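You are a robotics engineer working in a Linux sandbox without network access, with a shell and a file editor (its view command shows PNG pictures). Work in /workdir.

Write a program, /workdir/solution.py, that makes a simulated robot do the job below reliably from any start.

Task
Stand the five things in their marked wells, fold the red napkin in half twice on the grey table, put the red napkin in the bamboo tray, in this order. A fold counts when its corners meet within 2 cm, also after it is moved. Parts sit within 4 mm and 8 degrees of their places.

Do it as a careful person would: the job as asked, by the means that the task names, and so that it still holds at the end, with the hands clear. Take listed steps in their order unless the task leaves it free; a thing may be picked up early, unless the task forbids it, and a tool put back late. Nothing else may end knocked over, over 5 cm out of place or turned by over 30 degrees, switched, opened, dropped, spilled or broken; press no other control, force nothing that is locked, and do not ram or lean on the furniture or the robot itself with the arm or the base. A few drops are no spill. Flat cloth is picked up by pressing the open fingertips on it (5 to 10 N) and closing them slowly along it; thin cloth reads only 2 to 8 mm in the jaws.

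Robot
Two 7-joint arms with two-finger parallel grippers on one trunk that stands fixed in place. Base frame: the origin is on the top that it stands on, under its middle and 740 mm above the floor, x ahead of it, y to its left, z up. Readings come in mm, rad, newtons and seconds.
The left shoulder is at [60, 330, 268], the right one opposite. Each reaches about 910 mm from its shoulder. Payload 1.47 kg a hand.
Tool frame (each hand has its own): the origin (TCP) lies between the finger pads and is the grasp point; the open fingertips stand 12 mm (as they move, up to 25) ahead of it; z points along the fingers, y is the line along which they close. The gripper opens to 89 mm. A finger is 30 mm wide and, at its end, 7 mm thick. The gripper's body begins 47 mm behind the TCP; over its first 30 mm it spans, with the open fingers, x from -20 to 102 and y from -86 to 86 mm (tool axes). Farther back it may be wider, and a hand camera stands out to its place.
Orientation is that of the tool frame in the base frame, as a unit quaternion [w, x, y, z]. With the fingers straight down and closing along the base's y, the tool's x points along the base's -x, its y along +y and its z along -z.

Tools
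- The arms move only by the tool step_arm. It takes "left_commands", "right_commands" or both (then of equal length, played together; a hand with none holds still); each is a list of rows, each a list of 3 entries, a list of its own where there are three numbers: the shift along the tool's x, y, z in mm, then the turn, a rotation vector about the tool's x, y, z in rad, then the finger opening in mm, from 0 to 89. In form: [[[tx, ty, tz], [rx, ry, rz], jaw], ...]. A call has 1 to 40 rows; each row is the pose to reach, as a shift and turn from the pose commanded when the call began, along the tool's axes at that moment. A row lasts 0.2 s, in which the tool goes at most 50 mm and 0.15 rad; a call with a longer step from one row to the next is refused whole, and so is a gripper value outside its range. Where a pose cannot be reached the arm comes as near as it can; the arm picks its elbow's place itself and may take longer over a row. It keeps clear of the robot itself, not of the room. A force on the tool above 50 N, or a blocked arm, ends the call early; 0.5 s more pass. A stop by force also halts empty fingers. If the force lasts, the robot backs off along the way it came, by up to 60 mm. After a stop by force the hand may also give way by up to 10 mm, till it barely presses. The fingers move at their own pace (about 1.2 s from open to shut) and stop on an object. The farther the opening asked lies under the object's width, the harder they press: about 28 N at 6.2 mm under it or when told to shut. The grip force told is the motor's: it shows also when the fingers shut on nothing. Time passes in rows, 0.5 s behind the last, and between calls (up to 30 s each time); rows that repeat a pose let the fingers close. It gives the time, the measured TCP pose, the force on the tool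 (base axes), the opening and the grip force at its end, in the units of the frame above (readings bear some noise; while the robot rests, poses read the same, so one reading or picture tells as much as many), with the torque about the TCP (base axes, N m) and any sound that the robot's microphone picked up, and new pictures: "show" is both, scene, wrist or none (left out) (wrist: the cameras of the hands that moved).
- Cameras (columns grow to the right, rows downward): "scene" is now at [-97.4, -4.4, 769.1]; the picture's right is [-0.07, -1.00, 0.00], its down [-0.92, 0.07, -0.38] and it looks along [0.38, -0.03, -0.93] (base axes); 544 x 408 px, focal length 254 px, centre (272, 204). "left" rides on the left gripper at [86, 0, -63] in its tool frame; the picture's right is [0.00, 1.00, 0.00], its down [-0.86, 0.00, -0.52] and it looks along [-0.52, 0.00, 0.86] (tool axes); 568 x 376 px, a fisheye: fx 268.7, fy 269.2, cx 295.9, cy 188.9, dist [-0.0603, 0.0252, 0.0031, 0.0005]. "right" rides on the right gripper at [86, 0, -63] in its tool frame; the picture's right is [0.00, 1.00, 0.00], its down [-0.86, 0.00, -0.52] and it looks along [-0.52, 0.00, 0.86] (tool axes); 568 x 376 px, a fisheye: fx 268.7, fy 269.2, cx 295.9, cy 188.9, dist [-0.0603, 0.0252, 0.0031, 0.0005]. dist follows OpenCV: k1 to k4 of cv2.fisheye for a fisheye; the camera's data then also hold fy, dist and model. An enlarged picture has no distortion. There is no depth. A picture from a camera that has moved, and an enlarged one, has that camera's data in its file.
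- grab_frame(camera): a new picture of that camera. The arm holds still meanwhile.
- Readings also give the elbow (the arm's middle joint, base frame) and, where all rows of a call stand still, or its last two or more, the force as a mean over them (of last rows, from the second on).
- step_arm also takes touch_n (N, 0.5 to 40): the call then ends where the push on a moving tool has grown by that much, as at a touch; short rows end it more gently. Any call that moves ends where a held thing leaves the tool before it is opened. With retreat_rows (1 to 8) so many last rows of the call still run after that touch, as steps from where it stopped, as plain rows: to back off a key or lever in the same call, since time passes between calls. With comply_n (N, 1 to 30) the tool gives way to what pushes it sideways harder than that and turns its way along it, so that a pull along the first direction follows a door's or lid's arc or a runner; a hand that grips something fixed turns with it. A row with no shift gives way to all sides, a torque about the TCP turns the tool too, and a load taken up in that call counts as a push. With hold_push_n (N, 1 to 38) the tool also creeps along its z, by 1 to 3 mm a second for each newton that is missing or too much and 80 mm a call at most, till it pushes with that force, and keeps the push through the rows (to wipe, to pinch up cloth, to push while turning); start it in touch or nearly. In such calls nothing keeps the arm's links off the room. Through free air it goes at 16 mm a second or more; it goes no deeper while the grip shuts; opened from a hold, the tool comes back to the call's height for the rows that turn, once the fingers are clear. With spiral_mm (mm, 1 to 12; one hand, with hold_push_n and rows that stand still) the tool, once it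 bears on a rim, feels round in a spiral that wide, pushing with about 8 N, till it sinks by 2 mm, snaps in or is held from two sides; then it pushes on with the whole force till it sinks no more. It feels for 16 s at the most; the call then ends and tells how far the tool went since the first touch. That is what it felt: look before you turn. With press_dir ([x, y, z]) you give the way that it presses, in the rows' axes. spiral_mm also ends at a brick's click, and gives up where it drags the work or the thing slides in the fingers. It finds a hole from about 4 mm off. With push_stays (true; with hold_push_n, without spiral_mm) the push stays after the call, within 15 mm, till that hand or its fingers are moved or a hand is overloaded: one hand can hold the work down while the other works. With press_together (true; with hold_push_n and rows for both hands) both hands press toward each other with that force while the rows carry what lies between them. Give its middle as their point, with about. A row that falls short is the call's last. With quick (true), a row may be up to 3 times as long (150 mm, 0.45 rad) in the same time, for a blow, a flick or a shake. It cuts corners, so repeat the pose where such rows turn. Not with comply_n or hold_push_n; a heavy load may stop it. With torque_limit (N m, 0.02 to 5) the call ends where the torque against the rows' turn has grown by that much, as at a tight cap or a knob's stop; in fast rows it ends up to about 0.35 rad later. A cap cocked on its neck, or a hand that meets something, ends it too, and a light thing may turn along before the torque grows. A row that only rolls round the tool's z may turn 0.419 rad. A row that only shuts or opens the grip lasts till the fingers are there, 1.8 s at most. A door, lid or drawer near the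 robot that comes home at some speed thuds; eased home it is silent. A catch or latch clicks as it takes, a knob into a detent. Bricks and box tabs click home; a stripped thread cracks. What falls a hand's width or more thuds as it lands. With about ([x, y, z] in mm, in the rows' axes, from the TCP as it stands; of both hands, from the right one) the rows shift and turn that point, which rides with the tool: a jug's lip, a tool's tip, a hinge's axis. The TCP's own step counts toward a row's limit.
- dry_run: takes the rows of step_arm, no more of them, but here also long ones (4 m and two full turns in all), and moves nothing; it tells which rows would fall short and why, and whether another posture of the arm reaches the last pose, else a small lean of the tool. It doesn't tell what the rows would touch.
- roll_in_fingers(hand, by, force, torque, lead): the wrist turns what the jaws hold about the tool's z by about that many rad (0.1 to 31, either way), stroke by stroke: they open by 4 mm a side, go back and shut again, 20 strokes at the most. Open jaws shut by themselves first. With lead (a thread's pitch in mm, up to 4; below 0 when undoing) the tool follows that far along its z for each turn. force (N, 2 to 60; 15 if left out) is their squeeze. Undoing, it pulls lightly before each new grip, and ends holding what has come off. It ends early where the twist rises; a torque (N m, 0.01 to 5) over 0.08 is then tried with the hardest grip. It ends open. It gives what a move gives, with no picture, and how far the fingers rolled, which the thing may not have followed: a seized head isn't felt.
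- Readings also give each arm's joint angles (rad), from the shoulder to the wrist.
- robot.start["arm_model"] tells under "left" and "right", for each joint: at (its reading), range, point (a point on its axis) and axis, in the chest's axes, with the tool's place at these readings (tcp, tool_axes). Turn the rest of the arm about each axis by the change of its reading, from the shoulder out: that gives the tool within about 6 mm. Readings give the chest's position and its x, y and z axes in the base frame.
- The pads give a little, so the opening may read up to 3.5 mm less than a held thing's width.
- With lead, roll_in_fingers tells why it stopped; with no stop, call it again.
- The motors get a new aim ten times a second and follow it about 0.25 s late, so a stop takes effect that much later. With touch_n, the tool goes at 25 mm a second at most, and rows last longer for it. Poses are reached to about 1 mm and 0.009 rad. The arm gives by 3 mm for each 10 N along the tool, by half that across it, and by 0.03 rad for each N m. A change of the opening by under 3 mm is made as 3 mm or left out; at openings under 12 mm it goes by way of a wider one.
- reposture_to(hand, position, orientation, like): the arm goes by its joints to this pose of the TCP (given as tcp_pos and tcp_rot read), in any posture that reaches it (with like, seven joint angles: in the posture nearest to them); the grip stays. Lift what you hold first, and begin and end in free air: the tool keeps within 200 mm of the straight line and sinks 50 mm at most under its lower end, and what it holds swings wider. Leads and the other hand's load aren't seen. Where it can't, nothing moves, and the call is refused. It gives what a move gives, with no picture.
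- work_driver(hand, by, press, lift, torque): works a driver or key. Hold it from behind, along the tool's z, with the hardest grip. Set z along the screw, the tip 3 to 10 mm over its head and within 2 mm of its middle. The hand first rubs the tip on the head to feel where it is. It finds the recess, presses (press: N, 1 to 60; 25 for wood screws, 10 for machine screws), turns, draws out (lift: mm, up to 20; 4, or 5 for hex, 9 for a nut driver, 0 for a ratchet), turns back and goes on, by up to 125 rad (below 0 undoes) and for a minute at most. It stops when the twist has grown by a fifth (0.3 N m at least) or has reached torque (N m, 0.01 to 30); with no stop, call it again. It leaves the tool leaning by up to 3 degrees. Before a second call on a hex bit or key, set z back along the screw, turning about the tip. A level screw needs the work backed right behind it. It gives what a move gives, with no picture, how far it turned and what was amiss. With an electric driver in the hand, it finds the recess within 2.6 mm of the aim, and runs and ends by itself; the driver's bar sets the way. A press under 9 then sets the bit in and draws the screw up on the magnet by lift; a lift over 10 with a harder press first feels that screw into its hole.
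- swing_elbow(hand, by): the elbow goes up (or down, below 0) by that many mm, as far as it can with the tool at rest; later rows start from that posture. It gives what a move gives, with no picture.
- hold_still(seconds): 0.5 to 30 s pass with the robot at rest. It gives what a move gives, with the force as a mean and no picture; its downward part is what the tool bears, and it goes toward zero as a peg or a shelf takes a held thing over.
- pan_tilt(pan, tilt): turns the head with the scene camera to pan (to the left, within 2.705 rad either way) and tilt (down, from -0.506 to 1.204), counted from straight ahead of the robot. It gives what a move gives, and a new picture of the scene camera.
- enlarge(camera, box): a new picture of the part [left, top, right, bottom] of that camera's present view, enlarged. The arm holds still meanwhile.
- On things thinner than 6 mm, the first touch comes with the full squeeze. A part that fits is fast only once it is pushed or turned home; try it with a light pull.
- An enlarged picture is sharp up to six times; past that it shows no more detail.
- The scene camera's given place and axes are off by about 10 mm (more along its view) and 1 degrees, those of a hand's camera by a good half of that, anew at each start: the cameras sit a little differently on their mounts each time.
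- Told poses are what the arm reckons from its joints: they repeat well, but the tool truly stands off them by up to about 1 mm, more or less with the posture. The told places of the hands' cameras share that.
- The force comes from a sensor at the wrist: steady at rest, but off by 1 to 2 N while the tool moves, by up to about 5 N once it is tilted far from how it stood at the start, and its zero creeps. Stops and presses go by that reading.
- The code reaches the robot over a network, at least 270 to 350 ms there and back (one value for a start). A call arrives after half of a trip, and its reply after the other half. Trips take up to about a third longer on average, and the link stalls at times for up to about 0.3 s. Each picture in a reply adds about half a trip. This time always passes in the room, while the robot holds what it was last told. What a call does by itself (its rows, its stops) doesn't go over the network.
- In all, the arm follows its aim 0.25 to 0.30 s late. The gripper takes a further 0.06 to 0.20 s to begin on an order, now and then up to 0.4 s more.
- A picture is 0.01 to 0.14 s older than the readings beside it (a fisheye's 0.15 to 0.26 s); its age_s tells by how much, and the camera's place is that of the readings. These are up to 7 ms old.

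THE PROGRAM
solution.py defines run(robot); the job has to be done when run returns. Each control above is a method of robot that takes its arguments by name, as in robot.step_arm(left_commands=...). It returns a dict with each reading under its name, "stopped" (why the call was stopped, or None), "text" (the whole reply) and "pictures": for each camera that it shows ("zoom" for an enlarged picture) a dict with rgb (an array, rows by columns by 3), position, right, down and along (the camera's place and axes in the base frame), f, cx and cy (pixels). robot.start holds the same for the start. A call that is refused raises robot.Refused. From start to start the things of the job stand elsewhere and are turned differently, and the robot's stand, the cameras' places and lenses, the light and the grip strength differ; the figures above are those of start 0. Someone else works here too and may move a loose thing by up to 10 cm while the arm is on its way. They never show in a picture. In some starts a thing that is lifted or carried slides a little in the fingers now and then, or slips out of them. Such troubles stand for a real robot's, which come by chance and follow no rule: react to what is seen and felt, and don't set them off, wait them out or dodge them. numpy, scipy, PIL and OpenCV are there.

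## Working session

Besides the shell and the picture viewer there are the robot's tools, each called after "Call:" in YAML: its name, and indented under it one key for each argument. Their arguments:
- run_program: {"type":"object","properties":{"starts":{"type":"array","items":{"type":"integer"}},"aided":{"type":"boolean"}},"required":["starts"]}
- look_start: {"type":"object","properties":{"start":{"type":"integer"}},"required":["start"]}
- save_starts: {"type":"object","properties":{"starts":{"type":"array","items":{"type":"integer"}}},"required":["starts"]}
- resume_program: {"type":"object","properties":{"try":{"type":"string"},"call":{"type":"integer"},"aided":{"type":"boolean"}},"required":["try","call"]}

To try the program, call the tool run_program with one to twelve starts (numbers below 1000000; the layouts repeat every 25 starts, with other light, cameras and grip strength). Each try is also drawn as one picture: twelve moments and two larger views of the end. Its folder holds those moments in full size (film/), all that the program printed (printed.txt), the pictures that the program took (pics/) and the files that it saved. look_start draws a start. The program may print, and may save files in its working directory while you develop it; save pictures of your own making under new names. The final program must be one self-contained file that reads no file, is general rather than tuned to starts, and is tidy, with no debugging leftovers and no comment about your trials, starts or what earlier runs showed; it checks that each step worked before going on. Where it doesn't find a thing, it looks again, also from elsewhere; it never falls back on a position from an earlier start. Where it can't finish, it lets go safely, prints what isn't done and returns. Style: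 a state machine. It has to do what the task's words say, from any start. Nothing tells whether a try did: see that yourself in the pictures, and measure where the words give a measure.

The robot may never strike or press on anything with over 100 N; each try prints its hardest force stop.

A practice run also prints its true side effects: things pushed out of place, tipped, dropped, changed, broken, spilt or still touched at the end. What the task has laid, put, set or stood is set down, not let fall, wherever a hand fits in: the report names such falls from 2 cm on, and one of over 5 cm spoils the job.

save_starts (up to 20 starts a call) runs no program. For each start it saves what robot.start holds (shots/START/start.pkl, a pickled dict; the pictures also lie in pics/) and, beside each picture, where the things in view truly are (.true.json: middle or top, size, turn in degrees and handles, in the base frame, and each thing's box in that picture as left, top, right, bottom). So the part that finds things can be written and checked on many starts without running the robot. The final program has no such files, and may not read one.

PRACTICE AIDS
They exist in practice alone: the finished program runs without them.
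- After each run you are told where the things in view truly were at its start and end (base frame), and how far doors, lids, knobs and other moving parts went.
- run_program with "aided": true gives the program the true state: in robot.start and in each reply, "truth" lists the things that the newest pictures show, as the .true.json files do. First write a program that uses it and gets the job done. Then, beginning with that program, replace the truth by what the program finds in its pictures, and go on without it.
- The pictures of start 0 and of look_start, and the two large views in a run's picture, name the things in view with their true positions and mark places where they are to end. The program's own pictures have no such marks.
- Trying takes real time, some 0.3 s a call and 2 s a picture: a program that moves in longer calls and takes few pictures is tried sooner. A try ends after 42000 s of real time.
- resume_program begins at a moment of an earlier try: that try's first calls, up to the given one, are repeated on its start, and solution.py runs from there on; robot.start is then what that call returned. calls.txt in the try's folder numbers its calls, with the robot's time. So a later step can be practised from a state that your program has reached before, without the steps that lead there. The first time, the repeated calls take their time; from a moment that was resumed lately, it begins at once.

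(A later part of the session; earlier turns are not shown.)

Call:
run_program:
  starts: [47,48,49,50,51,52,53,54,55,56,57,58]
  aided: true

```text
start 47: the program ran to its end; ended at 1048 s after 505 calls; force stops 0; side effects: none; picture: runs/062_start47/film.png
truly, at the start (base frame, mm): salt shaker middle [382.0, -376.0, 32.0], turned 167.0 degrees; pepper shaker middle [157.0, -277.0, 32.0], turned -29.0 degrees; oil cruet middle [449.0, -217.0, 38.0], turned -58.0 degrees; toothpick case middle [206.0, -353.0, 36.0], turned -6.0 degrees; water cup middle [317.0, -279.0, 36.0], turned -120.0 degrees; red napkin middle [314.0, -10.0, 18.0], its own corners [[270.0, -63.0, 5.0], [202.0, -6.0, 20.0], [284.0, 93.0, 1.0], [478.0, -70.0, 2.0]], 38% lying open; grey table top [153.0, -15.0, 0.0], turned -90.0 degrees; taste tray top [341.0, 270.0, 5.0], turned 90.0 degrees; hand grip middle [285.0, -560.0, 6.0], turned 90.0 degrees; bamboo tray middle [301.0, 270.0, 10.0], turned 90.0 degrees; cap nut middle [195.0, -555.0, 9.0], turned -90.0 degrees
truly, at the end (base frame, mm): salt shaker middle [188.0, 168.0, 37.0], turned -154.0 degrees; pepper shaker middle [188.0, 213.0, 37.0], turned -90.0 degrees; oil cruet middle [189.0, 262.0, 43.0], turned -45.0 degrees; toothpick case middle [187.0, 307.0, 41.0], turned 37.0 degrees; red napkin middle [269.0, -7.0, 2.0], its own corners [[183.0, 69.0, 4.0], [193.0, 71.0, 9.0], [186.0, 65.0, 1.0], [188.0, 68.0, 1.0]], 27% lying open; grey table top [153.0, -15.0, 0.0], turned -90.0 degrees; taste tray top [340.0, 269.0, 5.0], turned 90.0 degrees; red mailer left inner wall middle [345.0, 624.0, 2.0], turned to 0.0 degrees (shut 90.0, open 0.0); red mailer left wall top middle [345.0,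 657.0, 2.0], turned to 0.0 degrees (shut 90.0, open 0.0); red mailer left outer wall middle [345.0, 691.0, 2.0], turned to -0.0 degrees (shut 90.0, open 0.0); red mailer left front ear middle [426.0, 702.0, 2.0], turned to -0.0 degrees (shut 90.0, open 0.0); sea salt tin middle [301.0, 525.0, 9.0], turned 176.0 degrees; red mailer middle [345.0, 810.0, 2.0], turned 90.0 degrees; red mailer front wall middle [427.0, 810.0, 2.0], turned to 0.0 degrees (shut 90.0, open 0.0); bamboo tray middle [300.0, 269.0, 10.0], turned 90.0 degrees; red mailer lid middle [180.0, 810.0, 2.0], turned to -0.0 degrees (shut 90.0, open 0.0)
truly, parts that move: red mailer left wall top turns from 90 (shut) to 0 (open) degrees: 0 at the start, 0 to 0 on the way, 0 at the end; red mailer left inner wall turns from 90 (shut) to 0 (open) degrees: 0 at the start, 0 to 0 on the way, 0 at the end; red mailer left outer wall turns from 90 (shut) to 0 (open) degrees: -0 at the start, -0 to -0 on the way, -0 at the end; red mailer left front ear turns from 90 (shut) to 0 (open) degrees: -0 at the start, -0 to -0 on the way, -0 at the end; red mailer front wall turns from 90 (shut) to 0 (open) degrees: 0 at the start, 0 to 0 on the way, 0 at the end; red mailer left lid wing turns from 90 (shut) to 0 (open) degrees: 0 at the start, 0 to 0 on the way, 0 at the end; red mailer back wall turns from 90 (shut) to 0 (open) degrees: -0 at the start, -0 to -0 on the way, -0 at the end; red mailer left back ear turns from 90 (shut) to 0 (open) degrees: 0 at the start, 0 to 0 on the way, 0 at the end

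start 48: the program ran to its end; ended at 1045 s after 513 calls; force stops 0; side effects: none; picture: runs/062_start48/film.png
truly, at the start (base frame, mm): salt shaker middle [388.0, -197.0, 32.0], turned -1.0 degrees; pepper shaker middle [444.0, -192.0, 32.0], turned -49.0 degrees; oil cruet middle [370.0, -269.0, 38.0], turned 144.0 degrees; toothpick case middle [215.0, -290.0, 36.0], turned -39.0 degrees; water cup middle [330.0, -355.0, 36.0], turned 57.0 degrees; red napkin middle [315.0, -28.0, 17.0], its own corners [[278.0, -77.0, 9.0], [198.0, -43.0, 15.0], [246.0, 83.0, 1.0], [485.0, -54.0, 1.0]], 38% lying open; grey table top [154.0, 35.0, 0.0], turned -90.0 degrees; taste tray top [341.0, 320.0, 5.0], turned 90.0 degrees; hand grip middle [285.0, -510.0, 6.0], turned 90.0 degrees; cap nut middle [195.0, -505.0, 9.0], turned -90.0 degrees; seed catcher middle [285.0, -605.0, 10.0], turned 90.0 degrees; bamboo tray middle [301.0, 320.0, 10.0], turned 90.0 degrees; crossbar middle [205.0, -635.0, 9.0], turned 90.0 degrees; juice cup middle [285.0, -695.0, 20.0], turned 90.0 degrees
truly, at the end (base frame, mm): salt shaker middle [188.0, 219.0, 37.0], turned 8.0 degrees; pepper shaker middle [186.0, 264.0, 37.0], turned -86.0 degrees; oil cruet middle [185.0, 312.0, 43.0], turned 164.0 degrees; red napkin middle [270.0, -6.0, 3.0], its own corners [[195.0, 72.0, 1.0], [189.0, 68.0, 10.0], [192.0, 71.0, 9.0], [194.0, 70.0, 1.0]], 25% lying open; grey table top [154.0, 35.0, 0.0], turned -90.0 degrees; taste tray top [339.0, 319.0, 5.0], turned 90.0 degrees; red mailer left inner wall middle [345.0, 674.0, 2.0], turned to 0.0 degrees (shut 90.0, open 0.0); sea salt tin middle [301.0, 575.0, 9.0], turned 176.0 degrees; red mailer left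 wall top middle [345.0, 707.0, 2.0], turned to 0.0 degrees (shut 90.0, open 0.0); red mailer left outer wall middle [345.0, 741.0, 2.0], turned to -0.0 degrees (shut 90.0, open 0.0); red mailer left front ear middle [426.0, 752.0, 2.0], turned to -0.0 degrees (shut 90.0, open 0.0); red mailer middle [345.0, 860.0, 2.0], turned 90.0 degrees; red mailer front wall middle [427.0, 860.0, 2.0], turned to 0.0 degrees (shut 90.0, open 0.0); bamboo tray middle [299.0, 319.0, 10.0], turned 90.0 degrees; red mailer lid middle [180.0, 860.0, 2.0], turned to -0.0 degrees (shut 90.0, open 0.0); red mailer tuck flap middle [103.0, 860.0, 2.0], turned to -0.0 degrees (shut 90.0, open 0.0)
truly, parts that move: red mailer left inner wall turns from 90 (shut) to 0 (open) degrees: 0 at the start, 0 to 0 on the way, 0 at the end; red mailer left lid wing turns from 90 (shut) to 0 (open) degrees: 0 at the start, 0 to 0 on the way, 0 at the end; red mailer back wall turns from 90 (shut) to 0 (open) degrees: -0 at the start, -0 to -0 on the way, -0 at the end; red mailer lid turns from 90 (shut) to 0 (open) degrees: -0 at the start, -0 to -0 on the way, -0 at the end; red mailer right outer wall turns from 90 (shut) to 0 (open) degrees: -0 at the start, -0 to -0 on the way, -0 at the end; red mailer left wall top turns from 90 (shut) to 0 (open) degrees: 0 at the start, 0 to 0 on the way, 0 at the end; red mailer left outer wall turns from 90 (shut) to 0 (open) degrees: -0 at the start, -0 to -0 on the way, -0 at the end; red mailer left front ear turns from 90 (shut) to 0 (open) degrees: -0 at the start, -0 to -0 on the way, -0 at the end

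start 49: the program ran to its end; ended at 970 s after 427 calls; force stops 0; side effects: none; picture: runs/062_start49/film.png
truly, at the start (base frame, mm): salt shaker middle [414.0, -226.0, 32.0], turned -57.0 degrees; pepper shaker middle [397.0, -310.0, 32.0], turned 37.0 degrees; oil cruet middle [292.0, -273.0, 38.0], turned 5.0 degrees; toothpick case middle [402.0, -386.0, 36.0], turned 120.0 degrees; water cup middle [280.0, -375.0, 36.0], turned 63.0 degrees; red napkin middle [247.0, -82.0, 17.0], its own corners [[207.0, -115.0, 1.0], [141.0, -62.0, 20.0], [229.0, 50.0, 1.0], [355.0, -157.0, 1.0]], 36% lying open; grey table top [154.0, -15.0, 0.0], turned -90.0 degrees; taste tray top [340.0, 270.0, 5.0], turned 90.0 degrees; crossbar middle [206.0, -685.0, 9.0], turned 90.0 degrees; seed catcher middle [285.0, -655.0, 10.0], turned 90.0 degrees; juice cup middle [286.0, -745.0, 20.0], turned 90.0 degrees; spacer tube middle [85.0, -705.0, 53.0], turned 90.0 degrees; press spindle middle [86.0, -650.0, 49.0], turned 90.0 degrees; star nut middle [148.0, -675.0, 9.0], turned -90.0 degrees; spacer tube middle [85.0, -755.0, 53.0], turned 90.0 degrees; star nut middle [148.0, -750.0, 9.0], turned -90.0 degrees
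truly, at the end (base frame, mm): salt shaker middle [189.0, 169.0, 37.0], turned -42.0 degrees; pepper shaker middle [189.0, 216.0, 37.0], turned 64.0 degrees; oil cruet middle [188.0, 264.0, 43.0], turned 30.0 degrees; toothpick case middle [189.0, 308.0, 41.0], turned 161.0 degrees; water cup middle [188.0, 359.0, 41.0], turned 106.0 degrees; red napkin middle [335.0, -110.0, 4.0], its own corners [[176.0, 10.0, 15.0], [481.0, 55.0, 2.0], [500.0, -274.0, 1.0], [216.0, -245.0, 1.0]], 82% lying open; grey table top [154.0, -15.0, 0.0], turned -90.0 degrees; taste tray top [340.0, 270.0, 5.0], turned 90.0 degrees; red mailer left inner wall middle [344.0, 624.0, 2.0], turned to 0.0 degrees (shut 90.0, open 0.0); red mailer left wall top middle [344.0, 657.0, 2.0], turned to 0.0 degrees (shut 90.0, open 0.0); red mailer left outer wall middle [344.0, 691.0, 2.0], turned to -0.0 degrees (shut 90.0, open 0.0); red mailer left front ear middle [426.0, 702.0, 2.0], turned to -0.0 degrees (shut 90.0, open 0.0); sea salt tin middle [301.0, 525.0, 9.0], turned 176.0 degrees; red mailer left back ear middle [263.0, 702.0, 2.0], turned to 0.0 degrees (shut 90.0, open 0.0); red mailer middle [344.0, 810.0, 2.0], turned 90.0 degrees; red mailer front wall middle [427.0, 810.0, 2.0], turned to 0.0 degrees (shut 90.0, open 0.0)
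truly, parts that move: red mailer left inner wall turns from 90 (shut) to 0 (open) degrees: 0 at the start, 0 to 0 on the way, 0 at the end; red mailer left wall top turns from 90 (shut) to 0 (open) degrees: 0 at the start, 0 to 0 on the way, 0 at the end; red mailer left outer wall turns from 90 (shut) to 0 (open) degrees: -0 at the start, -0 to -0 on the way, -0 at the end; red mailer left front ear turns from 90 (shut) to 0 (open) degrees: -0 at the start, -0 to -0 on the way, -0 at the end; red mailer front wall turns from 90 (shut) to 0 (open) degrees: 0 at the start, 0 to 0 on the way, 0 at the end; red mailer left lid wing turns from 90 (shut) to 0 (open) degrees: 0 at the start, 0 to 0 on the way, 0 at the end; red mailer left back ear turns from 90 (shut) to 0 (open) degrees: 0 at the start, 0 to 0 on the way, 0 at the end

start 50: the program ran to its end; ended at 676 s after 374 calls; force stops 0; side effects: none; picture: runs/062_start50/film.png
truly, at the start (base frame, mm): salt shaker middle [89.0, -233.0, 32.0], turned -155.0 degrees; pepper shaker middle [356.0, -372.0, 32.0], turned -31.0 degrees; oil cruet middle [430.0, -299.0, 38.0], turned -31.0 degrees; toothpick case middle [225.0, -190.0, 36.0], turned 85.0 degrees; water cup middle [337.0, -213.0, 36.0], turned -119.0 degrees; red napkin middle [321.0, -45.0, 18.0], its own corners [[302.0, -93.0, 1.0], [224.0, -34.0, 17.0], [289.0, 75.0, 1.0], [430.0, -140.0, 3.0]], 32% lying open; grey table top [154.0, -15.0, 0.0], turned -90.0 degrees; taste tray top [340.0, 270.0, 5.0], turned 90.0 degrees; hand grip middle [286.0, -560.0, 6.0], turned 90.0 degrees; cap nut middle [196.0, -555.0, 9.0], turned -90.0 degrees; bamboo tray middle [300.0, 270.0, 10.0], turned 90.0 degrees; seed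 catcher middle [285.0, -655.0, 10.0], turned 90.0 degrees
truly, at the end (base frame, mm): salt shaker middle [36.0, -180.0, 15.0], turned -134.0 degrees; pepper shaker middle [187.0, 217.0, 37.0], turned 16.0 degrees; oil cruet middle [186.0, 263.0, 43.0], turned -27.0 degrees; toothpick case middle [186.0, 309.0, 41.0], turned 63.0 degrees; water cup middle [188.0, 360.0, 41.0], turned -111.0 degrees; red napkin middle [321.0, -45.0, 18.0], its own corners [[302.0, -93.0, 1.0], [224.0, -34.0, 17.0], [289.0, 75.0, 1.0], [430.0, -140.0, 3.0]], 32% lying open; grey table top [154.0, -15.0, 0.0], turned -90.0 degrees; taste tray top [339.0, 270.0, 5.0], turned 90.0 degrees; red mailer left wall top middle [344.0, 657.0, 2.0], turned to 0.0 degrees (shut 90.0, open 0.0); red mailer left inner wall middle [344.0, 624.0, 2.0], turned to 0.0 degrees (shut 90.0, open 0.0); red mailer left outer wall middle [344.0, 691.0, 2.0], turned to -0.0 degrees (shut 90.0, open 0.0); red mailer left front ear middle [426.0, 702.0, 2.0], turned to -0.0 degrees (shut 90.0, open 0.0); sea salt tin middle [301.0, 525.0, 9.0], turned 176.0 degrees; red mailer left back ear middle [263.0, 702.0, 2.0], turned to 0.0 degrees (shut 90.0, open 0.0); red mailer middle [344.0, 810.0, 2.0], turned 90.0 degrees; red mailer front wall middle [427.0, 810.0, 2.0], turned to 0.0 degrees (shut 90.0, open 0.0)
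truly, parts that move: red mailer left wall top turns from 90 (shut) to 0 (open) degrees: 0 at the start, 0 to 0 on the way, 0 at the end; red mailer left inner wall turns from 90 (shut) to 0 (open) degrees: 0 at the start, 0 to 0 on the way, 0 at the end; red mailer left outer wall turns from 90 (shut) to 0 (open) degrees: -0 at the start, -0 to -0 on the way, -0 at the end; red mailer left front ear turns from 90 (shut) to 0 (open) degrees: -0 at the start, -0 to -0 on the way, -0 at the end; red mailer left back ear turns from 90 (shut) to 0 (open) degrees: 0 at the start, 0 to 0 on the way, 0 at the end; red mailer front wall turns from 90 (shut) to 0 (open) degrees: 0 at the start, 0 to 0 on the way, 0 at the end

start 51: the program ran to its end; ended at 776 s after 389 calls; force stops 0; side effects: none; picture: runs/062_start51/film.png
truly, at the start (base frame, mm): salt shaker middle [380.0, -248.0, 32.0], turned -126.0 degrees; pepper shaker middle [379.0, -371.0, 32.0], turned 136.0 degrees; oil cruet middle [308.0, -409.0, 38.0], turned -138.0 degrees; toothpick case middle [303.0, -322.0, 36.0], turned -84.0 degrees; water cup middle [202.0, -228.0, 36.0], turned -104.0 degrees; red napkin middle [281.0, -71.0, 18.0], its own corners [[257.0, -121.0, 1.0], [161.0, -75.0, 22.0], [219.0, 52.0, 1.0], [417.0, -102.0, 1.0]], 37% lying open; grey table top [153.0, -15.0, 0.0], turned -90.0 degrees; taste tray top [340.0, 270.0, 5.0], turned 90.0 degrees; hand grip middle [286.0, -560.0, 6.0], turned 90.0 degrees; seed catcher middle [285.0, -655.0, 10.0], turned 90.0 degrees; cap nut middle [195.0, -555.0, 9.0], turned -90.0 degrees; bamboo tray middle [300.0, 270.0, 10.0], turned 90.0 degrees
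truly, at the end (base frame, mm): salt shaker middle [188.0, 171.0, 37.0], turned -109.0 degrees; pepper shaker middle [187.0, 216.0, 37.0], turned 176.0 degrees; oil cruet middle [187.0, 265.0, 43.0], turned -93.0 degrees; toothpick case middle [187.0, 310.0, 41.0], turned -132.0 degrees; water cup middle [187.0, 361.0, 41.0], turned -110.0 degrees; red napkin middle [274.0, -10.0, 3.0], its own corners [[194.0, 72.0, 2.0], [193.0, 67.0, 3.0], [194.0, 65.0, 12.0], [199.0, 69.0, 1.0]], 26% lying open; grey table top [153.0, -15.0, 0.0], turned -90.0 degrees; taste tray top [340.0, 271.0, 5.0], turned 90.0 degrees; red mailer left inner wall middle [344.0, 624.0, 2.0], turned to 0.0 degrees (shut 90.0, open 0.0); red mailer left wall top middle [344.0, 657.0, 2.0], turned to 0.0 degrees (shut 90.0, open 0.0); red mailer left outer wall middle [344.0, 691.0, 2.0], turned to -0.0 degrees (shut 90.0, open 0.0); red mailer left front ear middle [426.0, 702.0, 2.0], turned to -0.0 degrees (shut 90.0, open 0.0); sea salt tin middle [300.0, 525.0, 9.0], turned 176.0 degrees; red mailer middle [344.0, 810.0, 2.0], turned 90.0 degrees; red mailer front wall middle [427.0, 810.0, 2.0], turned to 0.0 degrees (shut 90.0, open 0.0); bamboo tray middle [300.0, 271.0, 10.0], turned 90.0 degrees
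truly, parts that move: red mailer left lid wing turns from 90 (shut) to 0 (open) degrees: 0 at the start, 0 to 0 on the way, 0 at the end; red mailer back wall turns from 90 (shut) to 0 (open) degrees: -0 at the start, -0 to -0 on the way, -0 at the end; red mailer lid turns from 90 (shut) to 0 (open) degrees: -0 at the start, -0 to -0 on the way, -0 at the end; red mailer right front ear turns from 90 (shut) to 0 (open) degrees: -0 at the start, -0 to -0 on the way, -0 at the end; red mailer right outer wall turns from 90 (shut) to 0 (open) degrees: -0 at the start, -0 to -0 on the way, -0 at the end; red mailer left inner wall turns from 90 (shut) to 0 (open) degrees: 0 at the start, 0 to 0 on the way, 0 at the end; red mailer left wall top turns from 90 (shut) to 0 (open) degrees: 0 at the start, 0 to 0 on the way, 0 at the end; red mailer left outer wall turns from 90 (shut) to 0 (open) degrees: -0 at the start, -0 to -0 on the way, -0 at the end

start 52: the program ran to its end; ended at 777 s after 384 calls; force stops 0; side effects: none; picture: runs/062_start52/film.png
truly, at the start (base frame, mm): salt shaker middle [344.0, -422.0, 32.0], turned -141.0 degrees; pepper shaker middle [369.0, -235.0, 32.0], turned -122.0 degrees; oil cruet middle [199.0, -296.0, 38.0], turned 159.0 degrees; toothpick case middle [265.0, -324.0, 36.0], turned 90.0 degrees; water cup middle [337.0, -334.0, 36.0], turned 65.0 degrees; red napkin middle [306.0, -74.0, 18.0], its own corners [[309.0, -138.0, 1.0], [192.0, -49.0, 37.0], [224.0, 13.0, 1.0], [421.0, -91.0, 1.0]], 32% lying open; grey table top [153.0, -15.0, 0.0], turned -90.0 degrees; taste tray top [341.0, 270.0, 5.0], turned 90.0 degrees; hand grip middle [285.0, -560.0, 6.0], turned 90.0 degrees; bamboo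 tray middle [301.0, 270.0, 10.0], turned 90.0 degrees; cap nut middle [195.0, -555.0, 9.0], turned -90.0 degrees
truly, at the end (base frame, mm): salt shaker middle [188.0, 169.0, 37.0], turned -92.0 degrees; pepper shaker middle [189.0, 216.0, 37.0], turned -109.0 degrees; oil cruet middle [189.0, 265.0, 43.0], turned 169.0 degrees; toothpick case middle [189.0, 310.0, 41.0], turned 145.0 degrees; water cup middle [188.0, 360.0, 41.0], turned 96.0 degrees; red napkin middle [273.0, -10.0, 3.0], its own corners [[191.0, 68.0, 2.0], [186.0, 67.0, 2.0], [193.0, 64.0, 4.0], [196.0, 64.0, 1.0]], 26% lying open; grey table top [153.0, -15.0, 0.0], turned -90.0 degrees; taste tray top [341.0, 270.0, 5.0], turned 90.0 degrees; red mailer left inner wall middle [345.0, 624.0, 2.0], turned to 0.0 degrees (shut 90.0, open 0.0); red mailer left wall top middle [345.0, 657.0, 2.0], turned to 0.0 degrees (shut 90.0, open 0.0); red mailer left outer wall middle [345.0, 691.0, 2.0], turned to -0.0 degrees (shut 90.0, open 0.0); red mailer left front ear middle [426.0, 702.0, 2.0], turned to -0.0 degrees (shut 90.0, open 0.0); sea salt tin middle [301.0, 525.0, 9.0], turned 176.0 degrees; red mailer middle [345.0, 810.0, 2.0], turned 90.0 degrees; red mailer front wall middle [427.0, 810.0, 2.0], turned to 0.0 degrees (shut 90.0, open 0.0); bamboo tray middle [301.0, 270.0, 10.0], turned 90.0 degrees
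truly, parts that move: red mailer left inner wall turns from 90 (shut) to 0 (open) degrees: 0 at the start, 0 to 0 on the way, 0 at the end; red mailer left front ear turns from 90 (shut) to 0 (open) degrees: -0 at the start, -0 to -0 on the way, -0 at the end; red mailer left lid wing turns from 90 (shut) to 0 (open) degrees: 0 at the start, 0 to 0 on the way, 0 at the end; red mailer lid turns from 90 (shut) to 0 (open) degrees: -0 at the start, -0 to -0 on the way, -0 at the end; red mailer left wall top turns from 90 (shut) to 0 (open) degrees: 0 at the start, 0 to 0 on the way, 0 at the end; red mailer left outer wall turns from 90 (shut) to 0 (open) degrees: -0 at the start, -0 to -0 on the way, -0 at the end; red mailer left back ear turns from 90 (shut) to 0 (open) degrees: 0 at the start, 0 to 0 on the way, 0 at the end; red mailer front wall turns from 90 (shut) to 0 (open) degrees: 0 at the start, 0 to 0 on the way, 0 at the end

start 53: the program ran to its end; ended at 966 s after 412 calls; force stops 0; side effects: none; picture: runs/062_start53/film.png
truly, at the start (base frame, mm): salt shaker middle [305.0, -242.0, 32.0], turned -105.0 degrees; pepper shaker middle [420.0, -136.0, 32.0], turned -98.0 degrees; oil cruet middle [434.0, -238.0, 38.0], turned -70.0 degrees; toothpick case middle [164.0, -179.0, 36.0], turned 111.0 degrees; water cup middle [248.0, -344.0, 36.0], turned -140.0 degrees; red napkin middle [308.0, -49.0, 18.0], its own corners [[294.0, -97.0, 1.0], [199.0, -58.0, 10.0], [226.0, 35.0, 1.0], [438.0, -57.0, 1.0]], 32% lying open; grey table top [154.0, 35.0, 0.0], turned -90.0 degrees; taste tray top [341.0, 320.0, 5.0], turned 90.0 degrees; hand grip middle [285.0, -510.0, 6.0], turned 90.0 degrees; cap nut middle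 [195.0, -505.0, 9.0], turned -90.0 degrees; bamboo tray middle [301.0, 320.0, 10.0], turned 90.0 degrees; seed catcher middle [285.0, -605.0, 10.0], turned 90.0 degrees
truly, at the end (base frame, mm): salt shaker middle [188.0, 219.0, 37.0], turned -94.0 degrees; pepper shaker middle [188.0, 266.0, 37.0], turned -95.0 degrees; oil cruet middle [188.0, 314.0, 43.0], turned -53.0 degrees; toothpick case middle [188.0, 359.0, 41.0], turned 85.0 degrees; water cup middle [188.0, 409.0, 41.0], turned -106.0 degrees; red napkin middle [300.0, -71.0, 2.0], its own corners [[175.0, 107.0, 1.0], [475.0, 76.0, 1.0], [444.0, -250.0, 1.0], [142.0, -184.0, 11.0]], 90% lying open; grey table top [154.0, 35.0, 0.0], turned -90.0 degrees; taste tray top [340.0, 320.0, 5.0], turned 90.0 degrees; red mailer left inner wall middle [345.0, 674.0, 2.0], turned to 0.0 degrees (shut 90.0, open 0.0); sea salt tin middle [301.0, 575.0, 9.0], turned 176.0 degrees; red mailer left wall top middle [345.0, 707.0, 2.0], turned to 0.0 degrees (shut 90.0, open 0.0); red mailer left outer wall middle [345.0, 741.0, 2.0], turned to -0.0 degrees (shut 90.0, open 0.0); red mailer left front ear middle [426.0, 752.0, 2.0], turned to -0.0 degrees (shut 90.0, open 0.0); red mailer left back ear middle [263.0, 752.0, 2.0], turned to 0.0 degrees (shut 90.0, open 0.0); red mailer left lid wing middle [180.0, 761.0, 2.0], turned to 0.0 degrees (shut 90.0, open 0.0); red mailer middle [345.0, 860.0, 2.0], turned 90.0 degrees
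truly, parts that move: red mailer left inner wall turns from 90 (shut) to 0 (open) degrees: 0 at the start, 0 to 0 on the way, 0 at the end; red mailer left wall top turns from 90 (shut) to 0 (open) degrees: 0 at the start, 0 to 0 on the way, 0 at the end; red mailer left outer wall turns from 90 (shut) to 0 (open) degrees: -0 at the start, -0 to -0 on the way, -0 at the end; red mailer left front ear turns from 90 (shut) to 0 (open) degrees: -0 at the start, -0 to -0 on the way, -0 at the end; red mailer left back ear turns from 90 (shut) to 0 (open) degrees: 0 at the start, 0 to 0 on the way, 0 at the end; red mailer front wall turns from 90 (shut) to 0 (open) degrees: 0 at the start, 0 to 0 on the way, 0 at the end; red mailer left lid wing turns from 90 (shut) to 0 (open) degrees: 0 at the start, 0 to 0 on the way, 0 at the end

start 54: the program ran to its end; ended at 803 s after 399 calls; force stops 0; side effects: none; picture: runs/062_start54/film.png
truly, at the start (base frame, mm): salt shaker middle [196.0, -393.0, 32.0], turned -167.0 degrees; pepper shaker middle [302.0, -407.0, 32.0], turned 54.0 degrees; oil cruet middle [305.0, -344.0, 38.0], turned 80.0 degrees; toothpick case middle [472.0, -392.0, 36.0], turned -77.0 degrees; water cup middle [267.0, -251.0, 36.0], turned -92.0 degrees; red napkin middle [316.0, -94.0, 19.0], its own corners [[304.0, -132.0, 1.0], [221.0, -126.0, 17.0], [270.0, 28.0, 1.0], [414.0, -113.0, 1.0]], 33% lying open; grey table top [154.0, -15.0, 0.0], turned -90.0 degrees; taste tray top [340.0, 270.0, 5.0], turned 90.0 degrees; spacer tube middle [86.0, -705.0, 53.0], turned 90.0 degrees; spacer tube middle [86.0, -755.0, 53.0], turned 90.0 degrees; press spindle middle [86.0, -650.0, 49.0], turned 90.0 degrees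; star nut middle [149.0, -750.0, 9.0], turned -90.0 degrees; star nut middle [149.0, -675.0, 9.0], turned -90.0 degrees; peg holder middle [86.0, -655.0, 15.0], turned 90.0 degrees; washer middle [86.0, -597.0, 17.0], turned 90.0 degrees; crossbar middle [206.0, -685.0, 9.0], turned 90.0 degrees
truly, at the end (base frame, mm): salt shaker middle [189.0, 168.0, 37.0], turned -110.0 degrees; pepper shaker middle [188.0, 214.0, 37.0], turned 104.0 degrees; oil cruet middle [188.0, 264.0, 43.0], turned 115.0 degrees; toothpick case middle [189.0, 308.0, 41.0], turned -37.0 degrees; water cup middle [188.0, 359.0, 41.0], turned -81.0 degrees; red napkin middle [272.0, -23.0, 3.0], its own corners [[183.0, 54.0, 2.0], [193.0, 51.0, 3.0], [193.0, 51.0, 4.0], [189.0, 53.0, 1.0]], 27% lying open; grey table top [154.0, -15.0, 0.0], turned -90.0 degrees; taste tray top [340.0, 270.0, 5.0], turned 90.0 degrees; red mailer left inner wall middle [344.0, 624.0, 2.0], turned to 0.0 degrees (shut 90.0, open 0.0); red mailer left wall top middle [344.0, 657.0, 2.0], turned to 0.0 degrees (shut 90.0, open 0.0); red mailer left outer wall middle [344.0, 691.0, 2.0], turned to -0.0 degrees (shut 90.0, open 0.0); red mailer left front ear middle [426.0, 702.0, 2.0], turned to -0.0 degrees (shut 90.0, open 0.0); sea salt tin middle [301.0, 525.0, 9.0], turned 176.0 degrees; red mailer middle [344.0, 810.0, 2.0], turned 90.0 degrees; red mailer front wall middle [427.0, 810.0, 2.0], turned to 0.0 degrees (shut 90.0, open 0.0); bamboo tray middle [300.0, 269.0, 10.0], turned 90.0 degrees
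truly, parts that move: red mailer left lid wing turns from 90 (shut) to 0 (open) degrees: 0 at the start, 0 to 0 on the way, 0 at the end; red mailer back wall turns from 90 (shut) to 0 (open) degrees: -0 at the start, -0 to -0 on the way, -0 at the end; red mailer lid turns from 90 (shut) to 0 (open) degrees: -0 at the start, -0 to -0 on the way, -0 at the end; red mailer right outer wall turns from 90 (shut) to 0 (open) degrees: -0 at the start, -0 to -0 on the way, -0 at the end; red mailer right back ear turns from 90 (shut) to 0 (open) degrees: 0 at the start, 0 to 0 on the way, 0 at the end; red mailer left inner wall turns from 90 (shut) to 0 (open) degrees: 0 at the start, 0 to 0 on the way, 0 at the end; red mailer left wall top turns from 90 (shut) to 0 (open) degrees: 0 at the start, 0 to 0 on the way, 0 at the end; red mailer left outer wall turns from 90 (shut) to 0 (open) degrees: -0 at the start, -0 to -0 on the way, -0 at the end

start 55: the program ran to its end; ended at 685 s after 338 calls; force stops 0; side effects: none; picture: runs/062_start55/film.png
truly, at the start (base frame, mm): salt shaker middle [387.0, -272.0, 32.0], turned 15.0 degrees; pepper shaker middle [179.0, -304.0, 32.0], turned 64.0 degrees; oil cruet middle [314.0, -231.0, 38.0], turned -174.0 degrees; toothpick case middle [444.0, -383.0, 36.0], turned 26.0 degrees; water cup middle [285.0, -350.0, 36.0], turned -155.0 degrees; red napkin middle [240.0, -18.0, 18.0], its own corners [[216.0, -39.0, 1.0], [161.0, 62.0, 30.0], [245.0, 92.0, 1.0], [302.0, -74.0, 1.0]], 28% lying open; grey table top [154.0, 35.0, 0.0], turned -90.0 degrees; taste tray top [340.0, 320.0, 5.0], turned 90.0 degrees; hand grip middle [286.0, -510.0, 6.0], turned 90.0 degrees; seed catcher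 middle [285.0, -605.0, 10.0], turned 90.0 degrees; cap nut middle [196.0, -505.0, 9.0], turned -90.0 degrees; juice cup middle [286.0, -695.0, 20.0], turned 90.0 degrees; bamboo tray middle [300.0, 320.0, 10.0], turned 90.0 degrees; crossbar middle [206.0, -635.0, 9.0], turned 90.0 degrees
truly, at the end (base frame, mm): salt shaker middle [187.0, 219.0, 37.0], turned 36.0 degrees; pepper shaker middle [187.0, 267.0, 37.0], turned 68.0 degrees; oil cruet middle [187.0, 314.0, 43.0], turned -133.0 degrees; red napkin middle [272.0, -9.0, 3.0], its own corners [[189.0, 69.0, 2.0], [197.0, 68.0, 6.0], [191.0, 67.0, 1.0], [198.0, 67.0, 2.0]], 27% lying open; grey table top [154.0, 35.0, 0.0], turned -90.0 degrees; taste tray top [340.0, 320.0, 5.0], turned 90.0 degrees; red mailer left inner wall middle [344.0, 674.0, 2.0], turned to 0.0 degrees (shut 90.0, open 0.0); sea salt tin middle [301.0, 575.0, 9.0], turned 176.0 degrees; red mailer left wall top middle [344.0, 707.0, 2.0], turned to 0.0 degrees (shut 90.0, open 0.0); red mailer left outer wall middle [344.0, 741.0, 2.0], turned to -0.0 degrees (shut 90.0, open 0.0); red mailer left front ear middle [426.0, 752.0, 2.0], turned to -0.0 degrees (shut 90.0, open 0.0); red mailer middle [344.0, 860.0, 2.0], turned 90.0 degrees; red mailer front wall middle [427.0, 860.0, 2.0], turned to 0.0 degrees (shut 90.0, open 0.0); bamboo tray middle [300.0, 320.0, 10.0], turned 90.0 degrees; red mailer tuck flap middle [102.0, 860.0, 2.0], turned to -0.0 degrees (shut 90.0, open 0.0)
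truly, parts that move: red mailer left inner wall turns from 90 (shut) to 0 (open) degrees: 0 at the start, 0 to 0 on the way, 0 at the end; red mailer left wall top turns from 90 (shut) to 0 (open) degrees: 0 at the start, 0 to 0 on the way, 0 at the end; red mailer left outer wall turns from 90 (shut) to 0 (open) degrees: -0 at the start, -0 to -0 on the way, -0 at the end; red mailer left front ear turns from 90 (shut) to 0 (open) degrees: -0 at the start, -0 to -0 on the way, -0 at the end; red mailer front wall turns from 90 (shut) to 0 (open) degrees: 0 at the start, 0 to 0 on the way, 0 at the end; red mailer left back ear turns from 90 (shut) to 0 (open) degrees: 0 at the start, 0 to 0 on the way, 0 at the end; red mailer left lid wing turns from 90 (shut) to 0 (open) degrees: 0 at the start, 0 to 0 on the way, 0 at the end; red mailer back wall turns from 90 (shut) to 0 (open) degrees: -0 at the start, -0 to -0 on the way, -0 at the end

start 56: the program ran to its end; ended at 719 s after 354 calls; force stops 0; side effects: none; picture: runs/062_start56/film.png
truly, at the start (base frame, mm): salt shaker middle [256.0, -214.0, 32.0], turned -48.0 degrees; pepper shaker middle [241.0, -385.0, 32.0], turned 180.0 degrees; oil cruet middle [483.0, -285.0, 38.0], turned -176.0 degrees; toothpick case middle [355.0, -371.0, 36.0], turned 91.0 degrees; water cup middle [357.0, -280.0, 36.0], turned -101.0 degrees; red napkin middle [279.0, -53.0, 17.0], its own corners [[253.0, -73.0, 1.0], [168.0, -18.0, 22.0], [262.0, 68.0, 1.0], [386.0, -140.0, 1.0]], 35% lying open; grey table top [153.0, -15.0, 0.0], turned -90.0 degrees; taste tray top [340.0, 270.0, 5.0], turned 90.0 degrees; hand grip middle [286.0, -560.0, 6.0], turned 90.0 degrees; cap nut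 middle [195.0, -555.0, 9.0], turned -90.0 degrees; bamboo tray middle [300.0, 270.0, 10.0], turned 90.0 degrees; seed catcher middle [285.0, -655.0, 10.0], turned 90.0 degrees
truly, at the end (base frame, mm): salt shaker middle [189.0, 169.0, 37.0], turned -48.0 degrees; pepper shaker middle [188.0, 214.0, 37.0], turned -132.0 degrees; oil cruet middle [188.0, 262.0, 43.0], turned -152.0 degrees; toothpick case middle [188.0, 308.0, 41.0], turned 130.0 degrees; water cup middle [187.0, 359.0, 41.0], turned -80.0 degrees; red napkin middle [271.0, -4.0, 2.0], its own corners [[186.0, 74.0, 1.0], [196.0, 73.0, 7.0], [187.0, 68.0, 1.0], [194.0, 74.0, 1.0]], 26% lying open; grey table top [153.0, -15.0, 0.0], turned -90.0 degrees; taste tray top [340.0, 269.0, 5.0], turned 90.0 degrees; red mailer left inner wall middle [344.0, 624.0, 2.0], turned to 0.0 degrees (shut 90.0, open 0.0); red mailer left wall top middle [344.0, 657.0, 2.0], turned to 0.0 degrees (shut 90.0, open 0.0); red mailer left outer wall middle [344.0, 691.0, 2.0], turned to -0.0 degrees (shut 90.0, open 0.0); red mailer left front ear middle [426.0, 702.0, 2.0], turned to -0.0 degrees (shut 90.0, open 0.0); sea salt tin middle [300.0, 525.0, 9.0], turned 176.0 degrees; red mailer middle [344.0, 810.0, 2.0], turned 90.0 degrees; red mailer front wall middle [427.0, 810.0, 2.0], turned to 0.0 degrees (shut 90.0, open 0.0); bamboo tray middle [300.0, 269.0, 10.0], turned 90.0 degrees
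truly, parts that move: red mailer left inner wall turns from 90 (shut) to 0 (open) degrees: 0 at the start, 0 to 0 on the way, 0 at the end; red mailer left lid wing turns from 90 (shut) to 0 (open) degrees: 0 at the start, 0 to 0 on the way, 0 at the end; red mailer back wall turns from 90 (shut) to 0 (open) degrees: -0 at the start, -0 to -0 on the way, -0 at the end; red mailer lid turns from 90 (shut) to 0 (open) degrees: -0 at the start, -0 to -0 on the way, -0 at the end; red mailer tuck flap turns from 90 (shut) to 0 (open) degrees: -0 at the start, -0 to -0 on the way, -0 at the end; red mailer left wall top turns from 90 (shut) to 0 (open) degrees: 0 at the start, 0 to 0 on the way, 0 at the end; red mailer left outer wall turns from 90 (shut) to 0 (open) degrees: -0 at the start, -0 to -0 on the way, -0 at the end; red mailer left front ear turns from 90 (shut) to 0 (open) degrees: -0 at the start, -0 to -0 on the way, -0 at the end

start 57: the program ran to its end; ended at 139 s after 78 calls; force stops 0; side effects: none; picture: runs/062_start57/film.png
truly, at the start (base frame, mm): salt shaker middle [355.0, -298.0, 32.0], turned 17.0 degrees; pepper shaker middle [384.0, -381.0, 32.0], turned 168.0 degrees; oil cruet middle [393.0, -236.0, 38.0], turned 55.0 degrees; toothpick case middle [455.0, -361.0, 36.0], turned 88.0 degrees; water cup middle [139.0, -132.0, 36.0], turned 132.0 degrees; red napkin middle [291.0, -56.0, 18.0], its own corners [[255.0, -86.0, 1.0], [198.0, 1.0, 20.0], [290.0, 53.0, 1.0], [357.0, -121.0, 1.0]], 31% lying open; grey table top [153.0, -15.0, 0.0], turned -90.0 degrees; taste tray top [341.0, 270.0, 5.0], turned 90.0 degrees; bamboo tray middle [301.0, 270.0, 10.0], turned 90.0 degrees; hand grip middle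 [285.0, -560.0, 6.0], turned 90.0 degrees
truly, at the end (base frame, mm): salt shaker middle [355.0, -298.0, 32.0], turned 17.0 degrees; pepper shaker middle [384.0, -381.0, 32.0], turned 168.0 degrees; oil cruet middle [393.0, -236.0, 38.0], turned 55.0 degrees; toothpick case middle [455.0, -361.0, 36.0], turned 88.0 degrees; water cup middle [139.0, -132.0, 36.0], turned 132.0 degrees; red napkin middle [291.0, -56.0, 18.0], its own corners [[255.0, -86.0, 1.0], [198.0, 1.0, 20.0], [290.0, 53.0, 1.0], [357.0, -121.0, 1.0]], 31% lying open; grey table top [153.0, -15.0, 0.0], turned -90.0 degrees; taste tray top [341.0, 270.0, 5.0], turned 90.0 degrees; red mailer left inner wall middle [345.0, 624.0, 2.0], turned to 0.0 degrees (shut 90.0, open 0.0); red mailer left wall top middle [345.0, 657.0, 2.0], turned to 0.0 degrees (shut 90.0, open 0.0); red mailer left outer wall middle [345.0, 691.0, 2.0], turned to -0.0 degrees (shut 90.0, open 0.0); red mailer left front ear middle [426.0, 702.0, 2.0], turned to -0.0 degrees (shut 90.0, open 0.0); sea salt tin middle [301.0, 525.0, 9.0], turned 176.0 degrees; red mailer left back ear middle [263.0, 702.0, 2.0], turned to 0.0 degrees (shut 90.0, open 0.0); red mailer middle [345.0, 810.0, 2.0], turned 90.0 degrees; red mailer front wall middle [427.0, 810.0, 2.0], turned to 0.0 degrees (shut 90.0, open 0.0)
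truly, parts that move: red mailer left wall top turns from 90 (shut) to 0 (open) degrees: 0 at the start, 0 to 0 on the way, 0 at the end; red mailer left inner wall turns from 90 (shut) to 0 (open) degrees: 0 at the start, 0 to 0 on the way, 0 at the end; red mailer left outer wall turns from 90 (shut) to 0 (open) degrees: -0 at the start, -0 to -0 on the way, -0 at the end; red mailer left front ear turns from 90 (shut) to 0 (open) degrees: -0 at the start, -0 to -0 on the way, -0 at the end; red mailer left back ear turns from 90 (shut) to 0 (open) degrees: 0 at the start, 0 to 0 on the way, 0 at the end; red mailer front wall turns from 90 (shut) to 0 (open) degrees: 0 at the start, 0 to 0 on the way, 0 at the end

start 58: the program ran to its end; ended at 1102 s after 476 calls; force stops 0; side effects: none; picture: runs/062_start58/film.png
truly, at the start (base frame, mm): salt shaker middle [255.0, -314.0, 32.0], turned -114.0 degrees; pepper shaker middle [393.0, -235.0, 32.0], turned 30.0 degrees; oil cruet middle [312.0, -353.0, 38.0], turned 17.0 degrees; toothpick case middle [306.0, -231.0, 36.0], turned 55.0 degrees; water cup middle [155.0, -264.0, 36.0], turned 50.0 degrees; red napkin middle [236.0, -56.0, 18.0], its own corners [[212.0, -80.0, 1.0], [140.0, -20.0, 19.0], [221.0, 57.0, 1.0], [342.0, -143.0, 1.0]], 31% lying open; grey table top [153.0, -15.0, 0.0], turned -90.0 degrees; taste tray top [341.0, 270.0, 5.0], turned 90.0 degrees; bamboo tray middle [301.0, 270.0, 10.0], turned 90.0 degrees; hand grip middle [285.0, -560.0, 6.0], turned 90.0 degrees; cap nut middle [195.0, -555.0, 9.0], turned -90.0 degrees
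truly, at the end (base frame, mm): salt shaker middle [188.0, 170.0, 37.0], turned -87.0 degrees; pepper shaker middle [188.0, 217.0, 37.0], turned 46.0 degrees; oil cruet middle [187.0, 265.0, 43.0], turned 38.0 degrees; toothpick case middle [187.0, 309.0, 41.0], turned 23.0 degrees; water cup middle [188.0, 360.0, 41.0], turned -9.0 degrees; red napkin middle [335.0, 245.0, 8.0], its own corners [[417.0, 170.0, 13.0], [418.0, 172.0, 6.0], [425.0, 171.0, 7.0], [414.0, 175.0, 8.0]], 26% lying open; grey table top [153.0, -15.0, 0.0], turned -90.0 degrees; taste tray top [340.0, 270.0, 5.0], turned 90.0 degrees; red mailer left inner wall middle [345.0, 624.0, 2.0], turned to 0.0 degrees (shut 90.0, open 0.0); red mailer left wall top middle [345.0, 657.0, 2.0], turned to 0.0 degrees (shut 90.0, open 0.0); red mailer left outer wall middle [345.0, 691.0, 2.0], turned to -0.0 degrees (shut 90.0, open 0.0); red mailer left front ear middle [426.0, 702.0, 2.0], turned to -0.0 degrees (shut 90.0, open 0.0); sea salt tin middle [301.0, 525.0, 9.0], turned 176.0 degrees; red mailer left back ear middle [263.0, 702.0, 2.0], turned to 0.0 degrees (shut 90.0, open 0.0); red mailer middle [345.0, 810.0, 2.0], turned 90.0 degrees; red mailer front wall middle [427.0, 810.0, 2.0], turned to 0.0 degrees (shut 90.0, open 0.0)
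truly, parts that move: red mailer left inner wall turns from 90 (shut) to 0 (open) degrees: 0 at the start, 0 to 0 on the way, 0 at the end; red mailer left outer wall turns from 90 (shut) to 0 (open) degrees: -0 at the start, -0 to -0 on the way, -0 at the end; red mailer left front ear turns from 90 (shut) to 0 (open) degrees: -0 at the start, -0 to -0 on the way, -0 at the end; red mailer front wall turns from 90 (shut) to 0 (open) degrees: 0 at the start, 0 to 0 on the way, 0 at the end; red mailer left lid wing turns from 90 (shut) to 0 (open) degrees: 0 at the start, 0 to 0 on the way, 0 at the end; red mailer back wall turns from 90 (shut) to 0 (open) degrees: -0 at the start, -0 to -0 on the way, -0 at the end; red mailer lid turns from 90 (shut) to 0 (open) degrees: -0 at the start, -0 to -0 on the way, -0 at the end; red mailer left wall top turns from 90 (shut) to 0 (open) degrees: 0 at the start, 0 to 0 on the way, 0 at the end
```

```bash
cd /workdir; for s in 47 51 57; do echo "=== $s"; grep -v "^   top\|^   feel" runs/062_start$s/log.txt | cut -c1-200 | tail -48; done
```

```text
=== 47
STATE feel_table_edge 979.3 call 451
STATE survey_napkin 979.3 call 451
   TRUE [[183, 69, 4], [193, 71, 9], [186, 65, 1], [188, 68, 1]] 0.27 top 15.0 max 12.0
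   square [[180, 68], [186, -104], [356, -93], [349, 76]] sides [169. 172. 170. 169.] stray 6.0 area 0.26 front 500.0
STATE turn_round 983.0 call 454
Trouble: there is no way to turn the napkin
STATE recover 985.5 call 456
STATE locate_tray 988.4 call 458
STATE feel_table_edge 991.5 call 461
STATE survey_napkin 991.5 call 461
   TRUE [[183, 69, 4], [193, 71, 9], [186, 65, 1], [188, 68, 1]] 0.27 top 15.0 max 12.0
   square [[180, 68], [187, -104], [356, -93], [349, 76]] sides [169. 172. 170. 169.] stray 6.0 area 0.26 front 500.0
STATE turn_round 996.0 call 464
Trouble: there is no way to turn the napkin
STATE recover 998.5 call 466
STATE locate_tray 1002.1 call 468
STATE feel_table_edge 1005.2 call 471
STATE survey_napkin 1005.2 call 471
   TRUE [[183, 69, 4], [193, 71, 9], [186, 65, 1], [188, 68, 1]] 0.27 top 15.0 max 12.0
   square [[180, 68], [186, -104], [356, -93], [349, 76]] sides [169. 172. 171. 169.] stray 6.1 area 0.26 front 500.0
STATE turn_round 1008.9 call 474
Trouble: there is no way to turn the napkin
STATE recover 1011.7 call 476
STATE locate_tray 1014.5 call 478
STATE feel_table_edge 1017.7 call 481
STATE survey_napkin 1017.7 call 481
   TRUE [[183, 69, 4], [193, 71, 9], [186, 65, 1], [188, 68, 1]] 0.27 top 15.0 max 12.0
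   square [[180, 68], [186, -104], [356, -93], [349, 76]] sides [169. 172. 170. 169.] stray 6.1 area 0.26 front 500.0
STATE turn_round 1021.4 call 484
Trouble: there is no way to turn the napkin
STATE recover 1024.3 call 486
STATE locate_tray 1025.6 call 487
STATE feel_table_edge 1028.7 call 490
STATE survey_napkin 1028.7 call 490
   TRUE [[183, 69, 4], [193, 71, 9], [186, 65, 1], [188, 68, 1]] 0.27 top 15.0 max 12.0
   square [[181, 68], [186, -104], [356, -93], [349, 76]] sides [169. 172. 170. 169.] stray 5.9 area 0.26 front 500.0
STATE turn_round 1032.3 call 493
Trouble: there is no way to turn the napkin
STATE recover 1034.9 call 495
STATE locate_tray 1036.2 call 496
STATE feel_table_edge 1039.4 call 499
STATE survey_napkin 1039.4 call 499
   TRUE [[183, 69, 4], [193, 71, 9], [186, 65, 1], [188, 68, 1]] 0.27 top 15.0 max 12.0
   square [[181, 68], [187, -104], [356, -93], [349, 75]] sides [169. 172. 170. 168.] stray 6.5 area 0.26 front 500.0
STATE turn_round 1044.0 call 502
Trouble: there is no way to turn the napkin
STATE recover 1046.5 call 504
Not done: the napkin is not in the tray.
=== 51
STATE feel_table_edge 707.2 call 335
STATE survey_napkin 707.2 call 335
   TRUE [[194, 72, 2], [193, 67, 3], [194, 65, 12], [199, 69, 1]] 0.26 top 14.0 max 13.0
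   square [[189, 66], [193, -101], [359, -100], [357, 71]] sides [168. 167. 167. 170.] stray 3.1 area 0.26 front 500.0
STATE turn_round 711.3 call 338
Trouble: there is no way to turn the napkin
STATE recover 714.2 call 340
STATE locate_tray 717.1 call 342
STATE feel_table_edge 720.3 call 345
STATE survey_napkin 720.3 call 345
   TRUE [[194, 72, 2], [193, 67, 3], [194, 65, 12], [199, 69, 1]] 0.26 top 14.0 max 13.0
   square [[189, 66], [194, -101], [359, -99], [357, 71]] sides [168. 167. 166. 170.] stray 2.9 area 0.26 front 500.0
STATE turn_round 724.0 call 348
Trouble: there is no way to turn the napkin
STATE recover 727.1 call 350
STATE locate_tray 729.9 call 352
STATE feel_table_edge 733.1 call 355
STATE survey_napkin 733.1 call 355
   TRUE [[194, 72, 2], [193, 67, 3], [194, 65, 12], [199, 69, 1]] 0.26 top 14.0 max 13.0
   square [[189, 66], [193, -101], [359, -100], [357, 71]] sides [168. 167. 166. 170.] stray 3.0 area 0.26 front 500.0
STATE turn_round 736.9 call 358
Trouble: there is no way to turn the napkin
STATE recover 739.5 call 360
STATE locate_tray 742.4 call 362
STATE feel_table_edge 745.8 call 365
STATE survey_napkin 745.8 call 365
   TRUE [[194, 72, 2], [193, 67, 3], [194, 65, 12], [199, 69, 1]] 0.26 top 14.0 max 13.0
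   square [[189, 66], [193, -100], [360, -100], [357, 71]] sides [168. 166. 167. 171.] stray 3.3 area 0.26 front 500.0
STATE turn_round 749.6 call 368
Trouble: there is no way to turn the napkin
STATE recover 752.4 call 370
STATE locate_tray 753.8 call 371
STATE feel_table_edge 757.0 call 374
STATE survey_napkin 757.0 call 374
   TRUE [[194, 72, 2], [193, 67, 3], [194, 65, 12], [199, 69, 1]] 0.26 top 14.0 max 13.0
   square [[188, 66], [193, -101], [360, -99], [357, 71]] sides [168. 167. 166. 170.] stray 3.0 area 0.26 front 500.0
STATE turn_round 760.8 call 377
Trouble: there is no way to turn the napkin
STATE recover 763.5 call 379
STATE locate_tray 764.9 call 380
STATE feel_table_edge 768.1 call 383
STATE survey_napkin 768.1 call 383
   TRUE [[194, 72, 2], [193, 67, 3], [194, 65, 12], [199, 69, 1]] 0.26 top 14.0 max 13.0
   square [[189, 66], [193, -101], [359, -99], [357, 71]] sides [168. 167. 167. 170.] stray 2.8 area 0.26 front 500.0
STATE turn_round 771.9 call 386
Trouble: there is no way to turn the napkin
STATE recover 774.8 call 388
Not done: the napkin is not in the tray.
=== 57
STATE locate_tray 0.0 call 0
STATE measure_wells 5.8 call 4
Trouble: the right hand cannot reach its goal
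STATE recover 20.1 call 11
STATE locate_tray 21.9 call 12
STATE measure_wells 25.8 call 15
Trouble: the right hand cannot reach its goal
STATE recover 39.8 call 22
STATE locate_tray 41.7 call 23
STATE measure_wells 45.4 call 26
Trouble: the right hand cannot reach its goal
STATE recover 59.3 call 33
STATE locate_tray 61.1 call 34
STATE measure_wells 65.0 call 37
Trouble: the right hand cannot reach its goal
STATE recover 78.9 call 44
STATE locate_tray 80.7 call 45
STATE measure_wells 84.5 call 48
Trouble: the right hand cannot reach its goal
STATE recover 98.2 call 55
STATE locate_tray 100.0 call 56
STATE measure_wells 104.0 call 59
Trouble: the right hand cannot reach its goal
STATE recover 117.9 call 66
STATE locate_tray 119.7 call 67
STATE measure_wells 123.5 call 70
Trouble: the right hand cannot reach its goal
STATE recover 137.4 call 77
Not done: the toothpick case is not in its well; the water cup is not in its well; the oil cruet is not in its well; the pepper shaker is not in its well; the salt shaker is not in its well; the napki
```

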